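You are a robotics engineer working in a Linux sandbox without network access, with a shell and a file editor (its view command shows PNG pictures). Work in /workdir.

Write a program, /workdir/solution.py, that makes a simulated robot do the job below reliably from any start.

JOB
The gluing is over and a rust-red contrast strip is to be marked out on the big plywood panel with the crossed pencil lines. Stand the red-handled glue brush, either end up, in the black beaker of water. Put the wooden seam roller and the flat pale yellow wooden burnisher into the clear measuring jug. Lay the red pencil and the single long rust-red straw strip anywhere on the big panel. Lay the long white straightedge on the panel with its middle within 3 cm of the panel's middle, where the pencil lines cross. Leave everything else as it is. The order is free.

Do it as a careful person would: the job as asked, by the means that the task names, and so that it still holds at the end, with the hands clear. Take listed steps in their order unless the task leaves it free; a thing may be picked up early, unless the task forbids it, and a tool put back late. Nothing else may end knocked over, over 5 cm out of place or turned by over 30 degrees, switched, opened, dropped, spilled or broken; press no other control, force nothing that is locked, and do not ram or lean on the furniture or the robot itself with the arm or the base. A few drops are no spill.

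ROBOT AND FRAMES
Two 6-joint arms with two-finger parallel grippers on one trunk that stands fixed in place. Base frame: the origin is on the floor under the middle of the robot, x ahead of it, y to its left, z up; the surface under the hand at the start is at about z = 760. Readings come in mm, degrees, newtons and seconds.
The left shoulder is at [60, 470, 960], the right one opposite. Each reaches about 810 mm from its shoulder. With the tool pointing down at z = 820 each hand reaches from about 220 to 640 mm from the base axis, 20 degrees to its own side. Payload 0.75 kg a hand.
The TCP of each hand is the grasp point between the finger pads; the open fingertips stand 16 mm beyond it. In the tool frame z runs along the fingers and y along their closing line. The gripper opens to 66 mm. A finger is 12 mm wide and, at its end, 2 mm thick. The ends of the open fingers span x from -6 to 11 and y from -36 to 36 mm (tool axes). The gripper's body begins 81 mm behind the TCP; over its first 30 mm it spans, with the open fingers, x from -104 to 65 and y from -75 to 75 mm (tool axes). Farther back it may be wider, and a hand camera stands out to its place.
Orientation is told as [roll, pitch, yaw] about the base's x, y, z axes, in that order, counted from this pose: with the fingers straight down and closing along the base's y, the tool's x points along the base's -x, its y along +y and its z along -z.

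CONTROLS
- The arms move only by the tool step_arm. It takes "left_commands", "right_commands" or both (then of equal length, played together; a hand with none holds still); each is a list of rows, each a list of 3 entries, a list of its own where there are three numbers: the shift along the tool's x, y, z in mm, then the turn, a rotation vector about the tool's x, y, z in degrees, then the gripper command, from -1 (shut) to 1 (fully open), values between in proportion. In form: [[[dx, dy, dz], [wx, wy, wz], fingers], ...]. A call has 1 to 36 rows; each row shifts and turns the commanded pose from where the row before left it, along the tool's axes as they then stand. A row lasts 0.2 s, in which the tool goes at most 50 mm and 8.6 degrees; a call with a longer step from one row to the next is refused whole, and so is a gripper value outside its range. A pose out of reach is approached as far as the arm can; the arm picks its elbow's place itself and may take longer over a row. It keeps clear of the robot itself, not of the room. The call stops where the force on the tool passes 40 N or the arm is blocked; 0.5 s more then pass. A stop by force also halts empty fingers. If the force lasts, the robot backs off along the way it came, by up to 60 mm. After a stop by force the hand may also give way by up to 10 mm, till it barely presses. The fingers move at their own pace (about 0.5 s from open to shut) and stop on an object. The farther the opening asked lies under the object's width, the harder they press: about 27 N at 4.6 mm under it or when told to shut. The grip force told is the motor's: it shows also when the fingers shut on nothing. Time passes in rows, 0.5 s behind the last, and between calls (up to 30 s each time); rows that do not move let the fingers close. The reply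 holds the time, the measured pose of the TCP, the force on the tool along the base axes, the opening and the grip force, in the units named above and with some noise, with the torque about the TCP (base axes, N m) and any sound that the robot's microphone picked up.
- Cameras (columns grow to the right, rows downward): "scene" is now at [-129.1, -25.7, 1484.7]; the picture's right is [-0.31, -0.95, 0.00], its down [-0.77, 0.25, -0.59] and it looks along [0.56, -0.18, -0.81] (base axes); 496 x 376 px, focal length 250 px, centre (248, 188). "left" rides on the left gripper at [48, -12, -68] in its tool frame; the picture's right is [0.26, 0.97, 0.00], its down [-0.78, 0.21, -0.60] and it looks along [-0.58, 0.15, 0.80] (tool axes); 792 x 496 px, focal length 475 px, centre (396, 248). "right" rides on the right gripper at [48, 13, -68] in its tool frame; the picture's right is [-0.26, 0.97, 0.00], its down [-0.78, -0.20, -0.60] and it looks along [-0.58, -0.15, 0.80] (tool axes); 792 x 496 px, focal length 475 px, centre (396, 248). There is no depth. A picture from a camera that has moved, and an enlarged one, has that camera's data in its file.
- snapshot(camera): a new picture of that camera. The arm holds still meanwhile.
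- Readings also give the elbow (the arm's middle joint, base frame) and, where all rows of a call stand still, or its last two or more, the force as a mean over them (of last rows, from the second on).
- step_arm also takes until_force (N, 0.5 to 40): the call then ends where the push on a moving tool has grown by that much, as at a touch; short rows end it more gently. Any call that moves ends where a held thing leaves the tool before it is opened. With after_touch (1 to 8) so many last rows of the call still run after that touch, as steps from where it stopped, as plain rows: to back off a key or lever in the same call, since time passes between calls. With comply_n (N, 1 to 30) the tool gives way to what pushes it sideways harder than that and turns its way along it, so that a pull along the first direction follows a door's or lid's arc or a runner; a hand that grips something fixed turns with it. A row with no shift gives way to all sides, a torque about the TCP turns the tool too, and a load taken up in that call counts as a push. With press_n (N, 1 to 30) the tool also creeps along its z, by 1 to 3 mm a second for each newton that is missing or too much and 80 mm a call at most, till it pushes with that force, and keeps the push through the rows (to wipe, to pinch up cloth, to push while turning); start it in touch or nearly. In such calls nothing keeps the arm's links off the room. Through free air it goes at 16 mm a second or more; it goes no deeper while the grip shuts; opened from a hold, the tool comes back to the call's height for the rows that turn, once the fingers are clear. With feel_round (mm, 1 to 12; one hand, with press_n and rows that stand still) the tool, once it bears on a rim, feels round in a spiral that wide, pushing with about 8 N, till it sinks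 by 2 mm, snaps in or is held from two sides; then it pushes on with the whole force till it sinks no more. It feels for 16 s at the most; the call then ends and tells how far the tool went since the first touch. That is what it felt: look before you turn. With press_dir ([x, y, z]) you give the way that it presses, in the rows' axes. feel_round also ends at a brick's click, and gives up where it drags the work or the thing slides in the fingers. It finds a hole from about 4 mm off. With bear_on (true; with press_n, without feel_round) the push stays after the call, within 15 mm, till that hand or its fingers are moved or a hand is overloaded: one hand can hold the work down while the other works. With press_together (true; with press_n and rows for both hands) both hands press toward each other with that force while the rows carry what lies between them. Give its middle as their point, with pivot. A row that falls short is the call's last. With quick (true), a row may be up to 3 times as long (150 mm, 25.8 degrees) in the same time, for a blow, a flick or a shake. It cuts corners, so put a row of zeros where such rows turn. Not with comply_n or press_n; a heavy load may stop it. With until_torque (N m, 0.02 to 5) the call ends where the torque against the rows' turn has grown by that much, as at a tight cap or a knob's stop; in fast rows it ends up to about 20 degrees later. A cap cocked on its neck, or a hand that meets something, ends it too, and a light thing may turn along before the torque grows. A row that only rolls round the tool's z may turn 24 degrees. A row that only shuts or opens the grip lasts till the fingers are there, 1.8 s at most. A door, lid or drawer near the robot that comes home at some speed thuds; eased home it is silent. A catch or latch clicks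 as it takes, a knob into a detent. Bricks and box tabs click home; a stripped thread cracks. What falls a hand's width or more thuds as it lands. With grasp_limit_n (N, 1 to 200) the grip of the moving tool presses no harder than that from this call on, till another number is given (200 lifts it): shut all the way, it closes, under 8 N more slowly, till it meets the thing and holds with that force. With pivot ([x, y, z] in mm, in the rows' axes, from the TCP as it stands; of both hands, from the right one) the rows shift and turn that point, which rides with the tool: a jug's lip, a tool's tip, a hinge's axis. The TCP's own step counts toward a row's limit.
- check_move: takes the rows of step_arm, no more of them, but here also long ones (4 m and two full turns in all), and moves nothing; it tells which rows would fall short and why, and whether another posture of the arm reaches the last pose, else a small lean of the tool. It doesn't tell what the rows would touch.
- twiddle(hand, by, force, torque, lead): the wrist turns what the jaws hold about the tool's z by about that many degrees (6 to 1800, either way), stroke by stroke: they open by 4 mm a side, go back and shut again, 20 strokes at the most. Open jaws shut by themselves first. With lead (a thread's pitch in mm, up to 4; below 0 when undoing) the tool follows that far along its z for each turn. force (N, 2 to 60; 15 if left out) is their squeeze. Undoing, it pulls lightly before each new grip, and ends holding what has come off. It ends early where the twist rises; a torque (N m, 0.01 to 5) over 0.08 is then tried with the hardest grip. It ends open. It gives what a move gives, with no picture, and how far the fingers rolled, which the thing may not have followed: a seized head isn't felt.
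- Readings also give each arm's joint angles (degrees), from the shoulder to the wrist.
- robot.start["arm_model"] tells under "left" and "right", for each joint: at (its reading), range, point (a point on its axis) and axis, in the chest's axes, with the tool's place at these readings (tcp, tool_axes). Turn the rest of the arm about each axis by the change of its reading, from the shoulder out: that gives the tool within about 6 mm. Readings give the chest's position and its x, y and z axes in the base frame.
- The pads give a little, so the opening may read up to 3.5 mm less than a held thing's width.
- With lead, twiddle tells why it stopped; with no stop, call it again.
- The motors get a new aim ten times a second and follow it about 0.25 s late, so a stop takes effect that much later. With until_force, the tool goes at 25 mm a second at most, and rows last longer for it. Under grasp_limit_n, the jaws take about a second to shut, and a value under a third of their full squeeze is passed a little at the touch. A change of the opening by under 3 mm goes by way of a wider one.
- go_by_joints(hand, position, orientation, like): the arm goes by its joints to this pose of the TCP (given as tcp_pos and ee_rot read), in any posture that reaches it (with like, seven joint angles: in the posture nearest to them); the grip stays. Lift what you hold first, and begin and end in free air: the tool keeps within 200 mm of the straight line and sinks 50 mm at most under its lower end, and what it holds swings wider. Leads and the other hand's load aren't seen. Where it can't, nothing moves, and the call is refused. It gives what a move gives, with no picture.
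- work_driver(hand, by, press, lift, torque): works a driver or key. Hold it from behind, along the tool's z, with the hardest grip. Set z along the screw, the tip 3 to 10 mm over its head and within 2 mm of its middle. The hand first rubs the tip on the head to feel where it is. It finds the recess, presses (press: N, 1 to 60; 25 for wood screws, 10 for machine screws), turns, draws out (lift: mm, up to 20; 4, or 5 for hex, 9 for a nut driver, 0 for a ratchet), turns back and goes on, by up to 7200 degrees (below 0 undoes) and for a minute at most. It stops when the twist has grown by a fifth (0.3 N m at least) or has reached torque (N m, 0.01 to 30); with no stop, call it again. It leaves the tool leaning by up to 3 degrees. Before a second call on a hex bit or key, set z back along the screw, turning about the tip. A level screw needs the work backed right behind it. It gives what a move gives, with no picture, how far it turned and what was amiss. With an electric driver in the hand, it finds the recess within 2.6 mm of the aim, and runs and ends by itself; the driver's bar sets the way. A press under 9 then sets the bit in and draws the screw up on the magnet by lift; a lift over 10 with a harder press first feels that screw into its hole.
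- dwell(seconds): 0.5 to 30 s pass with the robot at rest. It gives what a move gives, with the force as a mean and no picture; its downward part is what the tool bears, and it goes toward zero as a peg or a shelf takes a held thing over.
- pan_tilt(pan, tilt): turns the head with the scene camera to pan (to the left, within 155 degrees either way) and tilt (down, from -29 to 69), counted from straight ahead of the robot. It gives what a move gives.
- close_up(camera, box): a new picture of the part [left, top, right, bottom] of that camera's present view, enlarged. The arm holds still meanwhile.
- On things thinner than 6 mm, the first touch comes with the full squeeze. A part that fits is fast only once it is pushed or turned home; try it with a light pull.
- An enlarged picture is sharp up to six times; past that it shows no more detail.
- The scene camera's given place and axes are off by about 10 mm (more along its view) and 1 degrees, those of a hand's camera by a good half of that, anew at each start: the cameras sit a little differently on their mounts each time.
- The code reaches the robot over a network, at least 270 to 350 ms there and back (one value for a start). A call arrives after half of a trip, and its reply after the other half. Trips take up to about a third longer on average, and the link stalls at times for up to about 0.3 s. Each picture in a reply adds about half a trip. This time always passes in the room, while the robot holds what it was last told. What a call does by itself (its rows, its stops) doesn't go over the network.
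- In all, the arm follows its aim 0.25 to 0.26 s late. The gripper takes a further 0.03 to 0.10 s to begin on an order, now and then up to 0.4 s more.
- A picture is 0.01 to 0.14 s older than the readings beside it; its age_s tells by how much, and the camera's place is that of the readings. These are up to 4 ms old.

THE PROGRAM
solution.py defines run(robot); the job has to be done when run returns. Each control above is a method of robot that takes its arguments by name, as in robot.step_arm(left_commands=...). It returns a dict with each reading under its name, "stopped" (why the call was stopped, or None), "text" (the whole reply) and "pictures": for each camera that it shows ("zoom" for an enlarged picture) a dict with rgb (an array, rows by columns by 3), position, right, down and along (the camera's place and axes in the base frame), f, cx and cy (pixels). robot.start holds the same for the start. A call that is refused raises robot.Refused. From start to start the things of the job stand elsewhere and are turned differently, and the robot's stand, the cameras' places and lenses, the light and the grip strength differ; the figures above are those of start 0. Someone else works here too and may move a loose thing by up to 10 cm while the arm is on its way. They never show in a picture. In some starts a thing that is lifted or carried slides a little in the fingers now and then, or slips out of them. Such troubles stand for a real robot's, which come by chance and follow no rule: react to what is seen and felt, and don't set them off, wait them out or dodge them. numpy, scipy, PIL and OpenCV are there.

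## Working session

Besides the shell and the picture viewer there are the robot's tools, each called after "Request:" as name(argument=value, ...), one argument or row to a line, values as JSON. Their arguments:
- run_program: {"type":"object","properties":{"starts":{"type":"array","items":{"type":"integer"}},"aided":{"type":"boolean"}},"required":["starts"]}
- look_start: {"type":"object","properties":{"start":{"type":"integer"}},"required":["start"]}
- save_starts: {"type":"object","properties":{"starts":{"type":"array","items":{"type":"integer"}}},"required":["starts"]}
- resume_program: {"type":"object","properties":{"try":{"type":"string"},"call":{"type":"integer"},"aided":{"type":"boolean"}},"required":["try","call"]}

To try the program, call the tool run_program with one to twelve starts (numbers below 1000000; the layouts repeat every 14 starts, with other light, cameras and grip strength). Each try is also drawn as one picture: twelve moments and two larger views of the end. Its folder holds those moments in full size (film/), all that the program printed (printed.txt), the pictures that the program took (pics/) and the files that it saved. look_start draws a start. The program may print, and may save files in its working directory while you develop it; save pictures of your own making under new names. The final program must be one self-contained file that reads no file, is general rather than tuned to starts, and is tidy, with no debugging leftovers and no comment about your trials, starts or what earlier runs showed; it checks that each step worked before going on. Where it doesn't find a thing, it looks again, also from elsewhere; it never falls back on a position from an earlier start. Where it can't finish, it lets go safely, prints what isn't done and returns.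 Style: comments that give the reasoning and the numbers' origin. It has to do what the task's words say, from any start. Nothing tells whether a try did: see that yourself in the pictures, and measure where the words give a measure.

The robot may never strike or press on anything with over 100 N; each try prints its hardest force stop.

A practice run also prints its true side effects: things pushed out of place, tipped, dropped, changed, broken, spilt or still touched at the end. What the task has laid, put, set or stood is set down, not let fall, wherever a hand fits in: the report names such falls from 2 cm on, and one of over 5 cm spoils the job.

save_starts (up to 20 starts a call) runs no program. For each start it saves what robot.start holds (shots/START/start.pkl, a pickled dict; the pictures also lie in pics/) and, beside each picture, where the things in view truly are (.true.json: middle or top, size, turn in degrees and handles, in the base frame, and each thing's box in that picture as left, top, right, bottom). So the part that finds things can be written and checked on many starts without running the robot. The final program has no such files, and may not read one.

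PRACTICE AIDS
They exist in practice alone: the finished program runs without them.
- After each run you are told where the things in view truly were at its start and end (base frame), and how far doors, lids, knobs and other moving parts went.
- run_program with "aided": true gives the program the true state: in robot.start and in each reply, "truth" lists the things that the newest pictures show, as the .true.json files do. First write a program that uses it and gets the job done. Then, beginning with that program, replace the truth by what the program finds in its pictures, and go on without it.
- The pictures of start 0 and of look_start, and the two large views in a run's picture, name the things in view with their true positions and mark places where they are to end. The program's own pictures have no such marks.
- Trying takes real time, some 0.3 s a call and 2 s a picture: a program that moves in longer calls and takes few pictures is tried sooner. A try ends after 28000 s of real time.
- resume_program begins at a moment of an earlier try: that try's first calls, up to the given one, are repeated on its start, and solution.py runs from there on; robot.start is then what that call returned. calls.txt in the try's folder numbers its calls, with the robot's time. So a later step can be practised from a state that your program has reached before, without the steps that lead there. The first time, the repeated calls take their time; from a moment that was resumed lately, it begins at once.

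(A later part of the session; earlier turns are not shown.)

View /workdir/view/a.png

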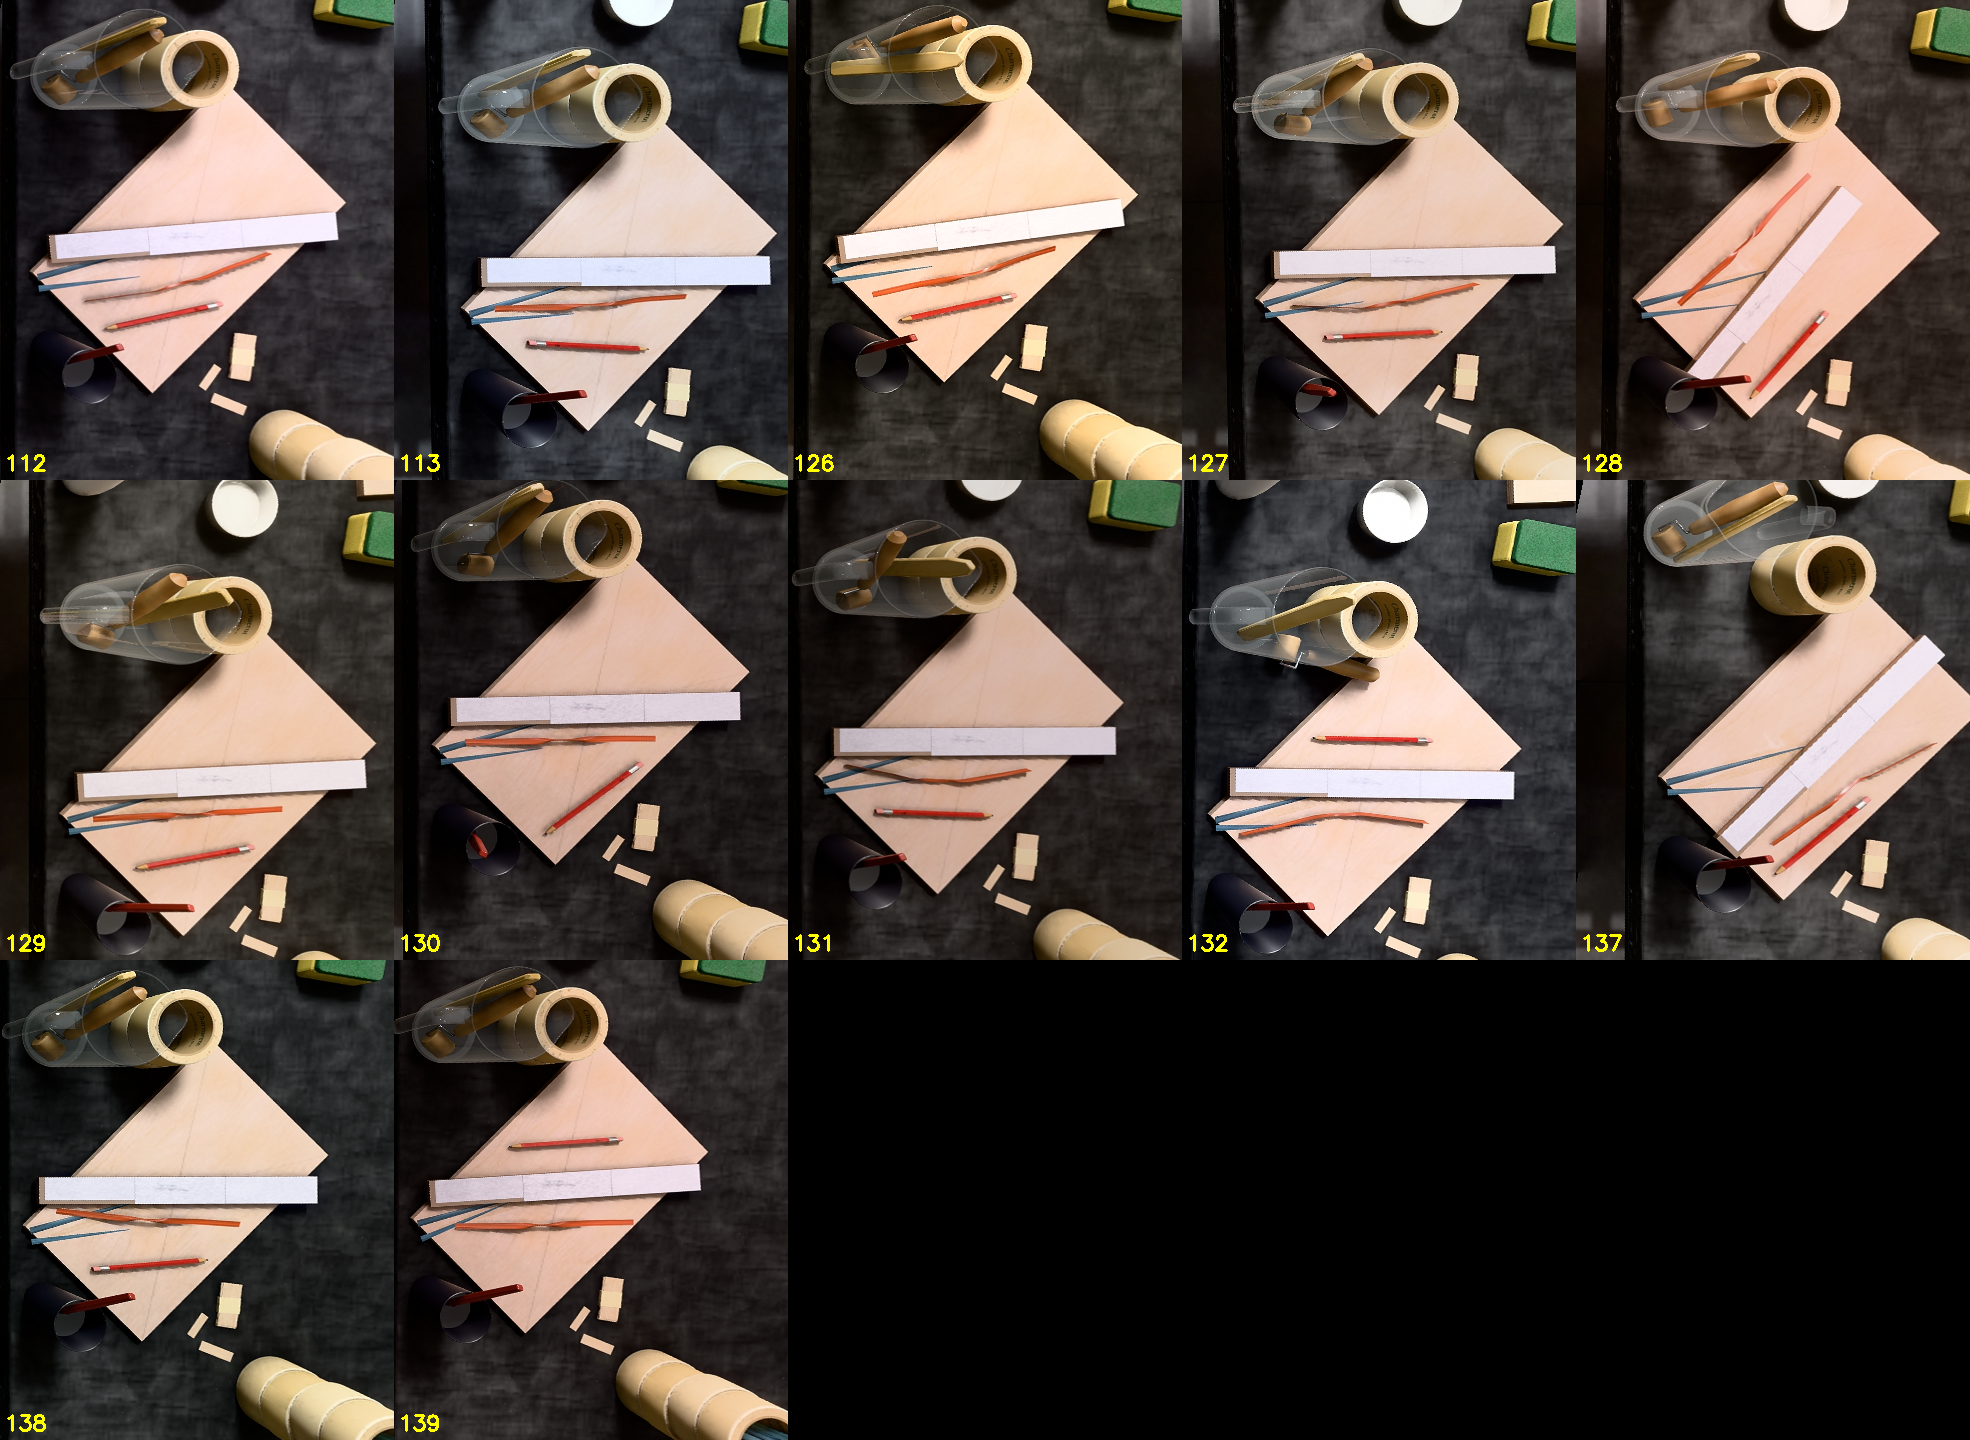

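```bash
cd /workdir; ls; ls dev; wc -l src/*.py solution.py; ls runs | tail -30
```

```text
dev
pics
runs
shots
solution.py
src
start0
view
__pycache__
build.py
c14.pkl
c16.pkl
c17.pkl
c18.pkl
c20.pkl
c22.pkl
c23.pkl
c25.pkl
c27.pkl
c29.pkl
c33.pkl
c35.pkl
c38.pkl
c40.pkl
cache.py
calls.py
cases.py
col.py
col2.py
col3.py
col4.py
e1.py
e10.py
e2.py
e3.py
e4.py
e5.py
e6.py
e7.py
e8.py
e9.py
ed.py
ends.py
f1.py
f2.py
final_v1.py
frompics.py
g1.py
kin.py
m1.py
m10.py
m11.py
m2.py
m3.py
m4.py
m5.py
m6.py
m7.py
m8.py
m9.py
mont.py
mount.py
p1.py
p2.py
p3.py
p4.py
pics.py
q1.py
q10.py
q11.py
q12.py
q13.py
q14.py
q2.py
q3.py
q4.py
q5.py
q6.py
q7.py
q8.py
q9.py
rec.py
redo.py
reg0.pkl
reg1.pkl
reg12.pkl
reg3.pkl
reg_find.py
rp.py
s1.py
stub.py
summ.py
t0.py
t1.py
t2.py
t234.py
t234b.py
t235.py
t235b.py
t3.py
t4.py
t5.py
t6.py
t7.py
tfit.py
tfit2.py
tr.py
vis.py
wb.py
x1.py
   245 src/a_base.py
   256 src/b_arm.py
   202 src/c_map.py
   380 src/d_things.py
   177 src/e_space.py
   191 src/f_plan.py
   452 src/g_job.py
  1869 solution.py
  3772 total
028_start203
028_start215
028_start219
028_start220
028_start234
028_start239
029_start100
029_start101
029_start102
029_start103
029_start104
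029_start105
029_start106
029_start107
029_start108
029_start109
029_start110
029_start111
030_start112
030_start113
030_start126
030_start127
030_start128
030_start129
030_start130
030_start131
030_start132
030_start137
030_start138
030_start139
```

```bash
cd /workdir; cat src/g_job.py
```

```text
# ---------------------------------------------------------------- the job

VESSEL_FOR = {ROLLER: JUG, BURNISHER: JUG, BRUSH: BEAKER}
# The tools are cleared off first. Of the things to be laid, the longer need the more room.
ORDER = [ROLLER, BURNISHER, BRUSH, STRAIGHTEDGE, STRAW, PENCIL]
GOOD = 6.0                     # a plan with this much room is taken without weighing the others
MOST_TRIES = 9                 # for each thing
VESSEL_SEEN = 0.22             # a vessel's circles score 0.3 to 0.5, chance likenesses under 0.15


class Job:
    def __init__(self, robot):
        self.arm = arm = Arm(robot)
        withdraw_left_hand(robot)
        arm.swing(arm.joints(*PARKED))
        for pan, tilt in ((-12, 48), (-20, 52), (-4, 44)):     # the first centres the right arm's reach
            self.scene = Scene(robot, pan, tilt)
            views = self.scene.survey()
            self.panel = self.scene.find_panel(views, levelling=True)
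            if self.panel:
                break
        else:
            raise Setback('the panel is not to be seen')
        calibration = Calibration(arm, [self.scene.view(view.picture) for view in views])
        calibration.run()
        arm.swing(arm.joints(*PARKED))
        self.hand_views = [arm.view(shot) for shot in calibration.shots]
        self.things, self.clutter = {}, np.zeros((0, 3))       # what lies on the bench, as last seen
        self.held = None           # the grasp on what is in the hand
        self.above = None          # the free pose from which the hand has gone down among things
        self.tries = dict.fromkeys(KINDS, 0)
        self.moved = dict.fromkeys(KINDS, 0)       # in what order; of two things the one moved later lies on top
        self.doubted = None        # the last thing that the hand camera did not see where the head had
        self.fallen = set()        # what has slipped out is set down anew, wherever it has landed

    # ------------------------------------------------------------ looking

    def space(self, without=None):
        # The straw is too flat to be in the fingers' way.
        points = [thin_out(thing.hull(), 5) for kind, thing in self.things.items() if kind not in (without, STRAW)]
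        points += [part for vessel in (JUG, BEAKER) if vessel.xy is not None
                   for part in (vessel.points(), vessel.content_points())]
        return Space(self.arm, self.panel, np.concatenate(points + [self.clutter]))

    def look(self):
        """Finds everything afresh; for what the head camera misses, the hand goes looking."""
        if length(self.arm.pose[0] - PARKED[0]) > 30:
            self.travel(*PARKED)
        views = self.scene.survey()
        self.panel = self.scene.find_panel(views) or self.panel
        loose = [kind for kind in ORDER if kind not in JUG.contents and kind not in BEAKER.contents]
        last, self.things = self.things, find_things(views, self.panel, loose)
        note('things', [[k, t.score] for k, t in self.things.items()])
        for vessel in (JUG, BEAKER):
            self.locate(vessel, views)
        self.clutter = find_clutter(views, self.hand_views, self.panel, self.things.values(), (JUG, BEAKER))
        for kind in loose:
            if self.tries[kind] >= MOST_TRIES:
                continue
            if kind is STRAW:
                found = self.look_for_straw(views, last.get(STRAW))
            else:
                found = (kind in self.things or self.look_for(kind)
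                         or kind in VESSEL_FOR and self.look_into(VESSEL_FOR[kind], kind))
            if not found:
                self.tries[kind] += MOST_TRIES / 2     # so that the search is not made for ever
        self.clutter = find_clutter(views, self.hand_views, self.panel, self.things.values(), (JUG, BEAKER))

    def locate(self, vessel, views):
        xy, score = vessel.find([views])
        if score < VESSEL_SEEN:
            self.hand_views = list(self.look_round())
            xy, score = max((vessel.find([[view]]) for view in self.hand_views), key=lambda found: found[1])
        note('vessel', vessel, xy, score)
        if score < VESSEL_SEEN:
            raise Setback('the %s is not to be seen' % vessel.name)
        before, vessel.xy = vessel.xy, xy
        for thing in vessel.contents.values():
            thing.middle[:2] += xy - before
        if vessel is JUG and (before is None or length(xy - before) > 10):
            vessel.spout = vessel.find_spout(views + self.hand_views)

    def look_from(self, p, R):
        self.travel(p, R)
        self.arm.grip(FULL_OPENING)
        return self.arm.view(self.arm.shoot())

    def look_round(self):
        for p, *orientation in Calibration.POSES:
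            yield self.look_from(np.array(p, float), pointing(*orientation))

    def look_for(self, kind):
        """Whether the hand camera finds the thing on the bench, and again from straight above."""
        kinds = {kind}.union(*(pair for pair in LOOK_ALIKES if kind in pair))
        for view in self.look_round():
            thing = find_things([view], self.panel, kinds).get(kind)
            note('look for', kind, thing and thing.score)
            if thing:
                # What stands in a vessel seems to lie somewhere else in each view.
                thing = refine(thing, [self.look_from(*plan_view(self.space(), thing.middle))], self.panel)
                note('again', thing.score)
                if thing.score > FOUND:
                    self.things[kind] = thing
                    return True
        return False

    def look_for_straw(self, views, last):
        """Whether it is found from end to end, if need be with the hand camera's help."""
        straw = trace_straw([views], self.panel)
        if straw is None and any(self.on_straw(kind) for kind in self.things):
            return True            # its outline will do till it is uncovered
        guess = self.things.pop(STRAW, last)
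        halves = guess.at(np.array([-70, 70])) if guess else []
        more = chain((self.look_from(*plan_view(self.space(), half)) for half in halves), self.look_round())
        viewpoints = [views]
        while straw is None and (view := next(more, None)):
            viewpoints.append([view])
            straw = trace_straw(viewpoints, self.panel)
        note('straw', len(viewpoints), straw and [straw.middle, straw.yaw, self.panel.inset(straw.hull()).min()])
        if straw:
            self.things[STRAW] = straw
        return straw is not None

    def look_into(self, vessel, kind):
        """Whether the thing stands in the vessel, as seen from above and from the head."""
        middle = at_height(vessel.xy, vessel.rim - 20)
        views = [self.look_from(*plan_view(self.space(), middle))]
        self.travel(*PARKED)
        views.append(self.scene.look(middle, 170))
        thing = find_standing(kind, vessel, views)
        if thing.score < 0.4:      # it may be seen end-on, or be hidden by what else is in there
            note('unsure', kind, thing.score)
            views.append(self.look_from(*plan_view(self.space(), middle, views)))
            self.travel(*PARKED)
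            thing = find_standing(kind, vessel, views)
        note('standing', kind, thing.score, thing.middle - at_height(vessel.xy, 0))
        if thing.score > 0.2:      # what is not there scores about 0
            vessel.contents[kind] = thing
        return kind in vessel.contents

    def has_stayed(self, vessel):
        """Whether the head still sees the vessel where it was; if the hand hides it, the hand steps aside."""
        for aside in (False, True):
            if aside:
                self.travel(*PARKED)
            view = self.arm.hide_from(self.scene.look(at_height(vessel.xy, TABLE + 40), 220))
            xy, score = vessel.find([[view]], vessel.xy - 60, vessel.xy + 60)
            note('vessel', vessel, xy - vessel.xy, score)
            if score > VESSEL_SEEN:
                if length(xy - vessel.xy) < 3:
                    return True
                self.locate(vessel, [view])
                return False
        self.locate(vessel, self.scene.survey())
        return False

    def is_done(self, kind):
        if kind in VESSEL_FOR:
            return kind in VESSEL_FOR[kind].contents
        thing = self.things.get(kind)
        if thing is None or kind in self.fallen:
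            return False
        if kind is STRAIGHTEDGE:       # 30 mm are allowed, and its middle is known to about 5
            return length(thing.middle[:2] - self.panel.middle) < 20
        if kind is STRAW and self.tries[kind] < 3 and min(map(self.from_straw, KINDS)) < -2:
            return False           # an end propped on something is worth another pinch or two
        return self.panel.inset(thing.hull()).min() > -3

    def from_straw(self, kind):
        """How far the thing is from the straw as seen from above; below 0 if they cross."""
        if kind is STRAW or not {kind, STRAW} <= set(self.things):
            return FAR
        return Space(self.arm, self.panel, self.things[STRAW].hull()).thing_room(self.things[kind], flat=True)

    def on_straw(self, kind):
        """Whether the thing lies on a straw that has yet to be moved."""
        return self.moved[kind] >= self.moved[STRAW] and self.from_straw(kind) < 1 and not self.is_done(STRAW)

    # ------------------------------------------------------------ choosing

    def plan_laying(self, thing, **grasps):
        """Clear of the other things, and of the places that longer ones will need."""
        space = self.space(thing.kind)
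        taken = [np.zeros((0, 3))] + [other.hull() for kind, other in self.things.items() if kind is not thing.kind]
        if thing.kind in (PENCIL, STRAW):
            for kind in ORDER[ORDER.index(STRAIGHTEDGE):ORDER.index(thing.kind)]:
                if kind in self.things and not self.is_done(kind):
                    later = plan_laying(self.space(kind), self.things[kind], np.concatenate(taken), anywhere=True)
                    taken.append(later.goal.hull())
        return plan_laying(space, thing, np.concatenate(taken), **grasps)

    def plan(self, thing):
        vessel = VESSEL_FOR.get(thing.kind)
        if vessel is None:
            return self.plan_laying(thing)
        space = self.space(thing.kind)
        direct = plan_standing(space, thing, vessel)
        note('direct', thing.kind, direct.room, direct.x)
        if direct.room >= GOOD or self.tries[thing.kind] > MOST_TRIES - 2:
            return direct
        # It may lie badly for the grasp that would suit the vessel; then it is first laid down anew.
        best = plan_standing(space, thing, vessel, anywhere=True)
        turning = self.plan_laying(thing, then=best.grasp)
        note('ideal', best.room, best.x, 'turning', turning.room)
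        turning.room = min(turning.room, best.room - 1)
        return turning if turning.room > direct.room else direct

    def choose(self):
        """The next thing to do, or None."""
        plans = []
        covering = [kind for kind in ORDER if self.on_straw(kind) and self.tries[kind] < MOST_TRIES]
        for kind in ORDER:
            thing = self.things.get(kind)
            if thing and (kind in covering or not self.is_done(kind)) and self.tries[kind] < MOST_TRIES:
                if kind is STRAW and covering:
                    continue
                plans.append(self.plan(thing))
                note('plan', kind, plans[-1].room, plans[-1].x)
                # The roller's wheel is hard to get past a burnisher that is already in the jug.
                if plans[-1].room >= (LEAST + 1 if kind is ROLLER else GOOD):
                    break
        return max((plan for plan in plans if plan.room >= LEAST), key=lambda plan: plan.room, default=None)

    # ------------------------------------------------------------ moving things

    def travel(self, p, R):
        self.rise()
        space = self.space(self.held and self.held.kind)
        self.arm.swing(*space.route(self.arm.joints(p, R), self.held))

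    def hover(self, p, R, height):
        """To that height above a pose. The last of the way is downward, which takes up the joints' play."""
        self.travel(p + (height + 12) * UP, R)
        self.above = (p + (height + 6) * UP, R)
        self.arm.slide(p + height * UP, R)
        note('hover', self.arm.pose[0] - p - height * UP)

    def descend(self, p, R, *heights):
        for height in heights:
            miss = self.arm.slide(p + height * UP, R)
            note('miss', height, miss)
            if miss[2] > 9:        # more than friction explains
                raise Setback('something is in the way')

    def rise(self):
        """Back up from among the things, the way the hand came."""
        above, self.above = self.above, None
        if above:
            self.arm.slide(*above, free=False)

    def pinch(self, p, R):
        """Takes up the straw: the tips touch the bench lightly, and fold it into a ridge between them."""
        arm = self.arm
        before, z = arm.push, arm.pose[0][2]
        for step in range(1, 10):      # 1.5 mm more press the tips on by about 3.5 N
            arm.follow([arm.joints(at_height(p[:2], z - 1.5 * step), R)])
            note('touch', arm.pose[0][2] - p[2], arm.push - before)
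            if arm.push > before + 3 and arm.pose[0][2] < p[2] + 4:
                break
        # A hard pinch would kink it, so the force is only raised while the tips stick on the bench.
        for force in (5, 9, 15, 25):
            arm.grip(0, grasp_limit_n=force)
            note('pinch', force, arm.opening)
            if arm.opening < 4:
                break

    def correction(self, thing, grasp):
        """From just above, the hand sees more exactly where the thing is, and if it has been moved."""
        # The straw is not searched along its length, as a twist in it looks like an end.
        seen = refine(thing, [self.arm.view(self.arm.shoot())], self.panel, share=0.1, slide=thing.kind is not STRAW)
        along, across, _ = (grasp.tool(seen)[0] - grasp.tool(thing)[0]) @ thing.axes
        note('seen', thing.kind, seen.score, along, across, wrap(seen.yaw - thing.yaw))
        in_line = seen.score > 0.25 and abs(across) < 7 and abs(wrap(seen.yaw - thing.yaw)) < 8
        if not (in_line and abs(along) < 12):
            # Glare can mislead this camera; the head is believed if it finds the same place again.
            doubted, self.doubted = self.doubted, thing
            if not (doubted and doubted.kind is thing.kind and length(doubted.middle - thing.middle) < 3):
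                raise Setback('the %s is not where it was seen' % thing.kind.name)
            along, across = 0, across * in_line
        self.doubted = None
        # The hand sees one end at most, so it has little say along the thing.
        return at_height(thing.axes[:2, :2] @ [np.clip(along, -3, 3), across], 0)

    def pick(self, plan):
        arm, grasp, thing, kind = self.arm, plan.grasp, plan.thing, plan.thing.kind
        self.tries[kind] += 1
        p, R = grasp.tool(thing)
        arm.grip(grasp.opening)
        self.hover(p, R, HOVER - 10)
        p = p + self.correction(thing, grasp)
        if kind is PENCIL and self.on_straw(kind):
            # The tips meet the bench about 1.5 mm sooner than reckoned, and would take the straw too.
            p = p + 1.5 * UP
        self.descend(p, R, 14, 6)
        if kind is STRAW:
            self.pinch(p, R)
        else:
            arm.slide(p, R, free=False)
            note('miss', 0, arm.pose[0] - p)
            arm.grip(0, grasp_limit_n=200)
        note('grip', arm.opening, grasp.width)
        # Folded, the straw is about 1.5 thick. The pads give by up to 3.5 mm, and the other things taper.
        least, most = (0.6, 6) if kind is STRAW else (0.5 * grasp.width - 1, grasp.width + 5)
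        if not least < arm.opening < most:
            arm.grip(grasp.opening, grasp_limit_n=200)
            raise Setback('the fingers did not close on the %s' % kind.name)
        self.held = grasp
        self.moved[kind] = max(self.moved.values()) + 1
        self.above = (p + (HOVER + kind.droop) * UP, R)
        self.rise()
        self.check_grip()

    def check_grip(self):
        """Raises if the thing is gone. Else notes how it is held now, and tells if that has changed."""
        arm, before = self.arm, self.held
        if arm.opening < 0.6:
            self.held = None
            self.fallen.add(before.kind)
            raise Setback('the %s slipped out' % before.kind.name)
        if before.kind not in VESSEL_FOR:
            return False
        p, R = arm.pose
        views = [arm.view(arm.shoot(), masked=False), arm.hide_from(self.scene.look(before.load(p, R).middle, 130))]
        now = find_grasp(before, p, R, views)
        slid = length(now.load(p, R).hull() - before.load(p, R).hull()).max()
        note('slid', slid, arm.opening)
        if slid > 6:
            self.held = now
        return slid > 6

    def let_go(self):
        self.arm.grip(self.held.width + 2 * LET_GO, grasp_limit_n=200)
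        self.held = None

    def lay(self, plan):
        arm, kind = self.arm, plan.thing.kind
        p, R = plan.grasp.tool(plan.goal)
        self.hover(p, R, HOVER + kind.droop - 10)
        self.check_grip()
        self.descend(p, R, 20, 8)
        arm.slide(p - UP, R, free=False)
        note('miss', 0, arm.pose[0] - p)
        if arm.opening < 0.6:
            self.check_grip()
        self.let_go()
        self.fallen.discard(kind)
        self.things[kind] = plan.goal
        self.rise()

    def stand(self, plan):
        arm, kind, vessel = self.arm, plan.thing.kind, plan.vessel
        p, R = plan.grasp.tool(plan.goal)
        top = vessel.content_points()[:, 2].max(initial=vessel.rim)
        rise = top + 15 - plan.goal.hull()[:, 2].min()
        self.hover(p, R, rise)
        if not self.has_stayed(vessel):
            raise Setback('the %s is no longer where it was' % vessel.name)
        if not self.above:
            self.hover(p, R, rise)
        if self.check_grip():
            raise Setback('the %s slid in the fingers' % kind.name)
        self.descend(p, R, rise - 40, 0.4 * rise, 12)
        arm.slide(p, R, free=False)
        note('miss', 0, arm.pose[0] - p)
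        self.let_go()
        del self.things[kind]
        # First back along the fingers, so that they do not lift it again.
        self.above = (p - 35 * R[:, 2] + 60 * UP, R)
        arm.slide(p - 35 * R[:, 2], R, mm=8, free=False)
        if not self.look_into(vessel, kind):
            raise Setback('the %s is not to be seen in the %s' % (kind.name, vessel.name))

    def put(self, plan):
        """Takes the thing in the hand to its goal; after a slide or a setback by a new plan."""
        thing, vessel = plan.thing, plan.vessel
        for attempt in range(6):
            try:
                if attempt == 5:       # back where it came from
                    plan = Plan(thing, self.held, thing, [LEAST])
                elif attempt or self.held is not plan.grasp:
                    if vessel and attempt < 3:
                        plan = plan_standing(self.space(thing.kind), thing, vessel, self.held)
                    if not vessel or attempt >= 3 or plan.room < LEAST:
                        plan = self.plan_laying(thing, held=self.held)
                    note('replan', plan.room, plan.x)
                if plan.room >= LEAST:
                    return self.stand(plan) if plan.vessel else self.lay(plan)
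            except Setback as setback:
                if not self.held:
                    raise
                note('SETBACK', setback)
                self.arm.dwell()
                self.check_grip()
        raise Setback('there is nowhere to put the %s' % thing.kind.name)

    def set_down(self):
        """The last resort: lowers what is held as far as there is room under it, and lets go."""
        p, R = self.arm.pose
        space = self.space(self.held.kind)
        places = p - np.arange(0, 500, 2)[:, None] * UP
        load = self.held.load(places, R)
        hull = load.hull()
        room = np.minimum.reduce([space.hand_room(places, R, 0, self.arm.opening), space.thing_room(load),
                                  (hull[..., 2] - self.panel.floor(hull)).min(-1)])
        self.above = self.above or (p, R)
        try:
            self.arm.slide(places[np.argmax(room < 1)], R, free=False)
        finally:
            self.let_go()

    def step(self):
        """Looks, and moves one thing. Tells whether there was one to move."""
        if self.held:
            self.set_down()
        self.look()
        plan = self.choose()
        if plan:
            try:
                self.pick(plan)
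            except Setback:
                if not self.held:      # once it is in the hand, it has to be put somewhere
                    raise
            self.put(plan)
        return plan is not None

    def finish(self):
        if self.held:
            self.set_down()
        self.travel(*PARKED)


def note(*a):
    pass


def run(robot):
    job = None
    try:
        job = Job(robot)
        for _ in range(30):            # a job without setbacks takes eight or nine steps
            try:
                if not job.step():
                    break
            except Setback as setback:
                print('Looking again:', setback)
                note('SETBACK', setback)
        job.finish()
    except Setback as setback:
        print('Giving up:', setback)
    left = [kind.name for kind in ORDER if not (job and job.is_done(kind))]
    print('Not done: ' + ', '.join(left) if left else 'All six things are in their places.')
```

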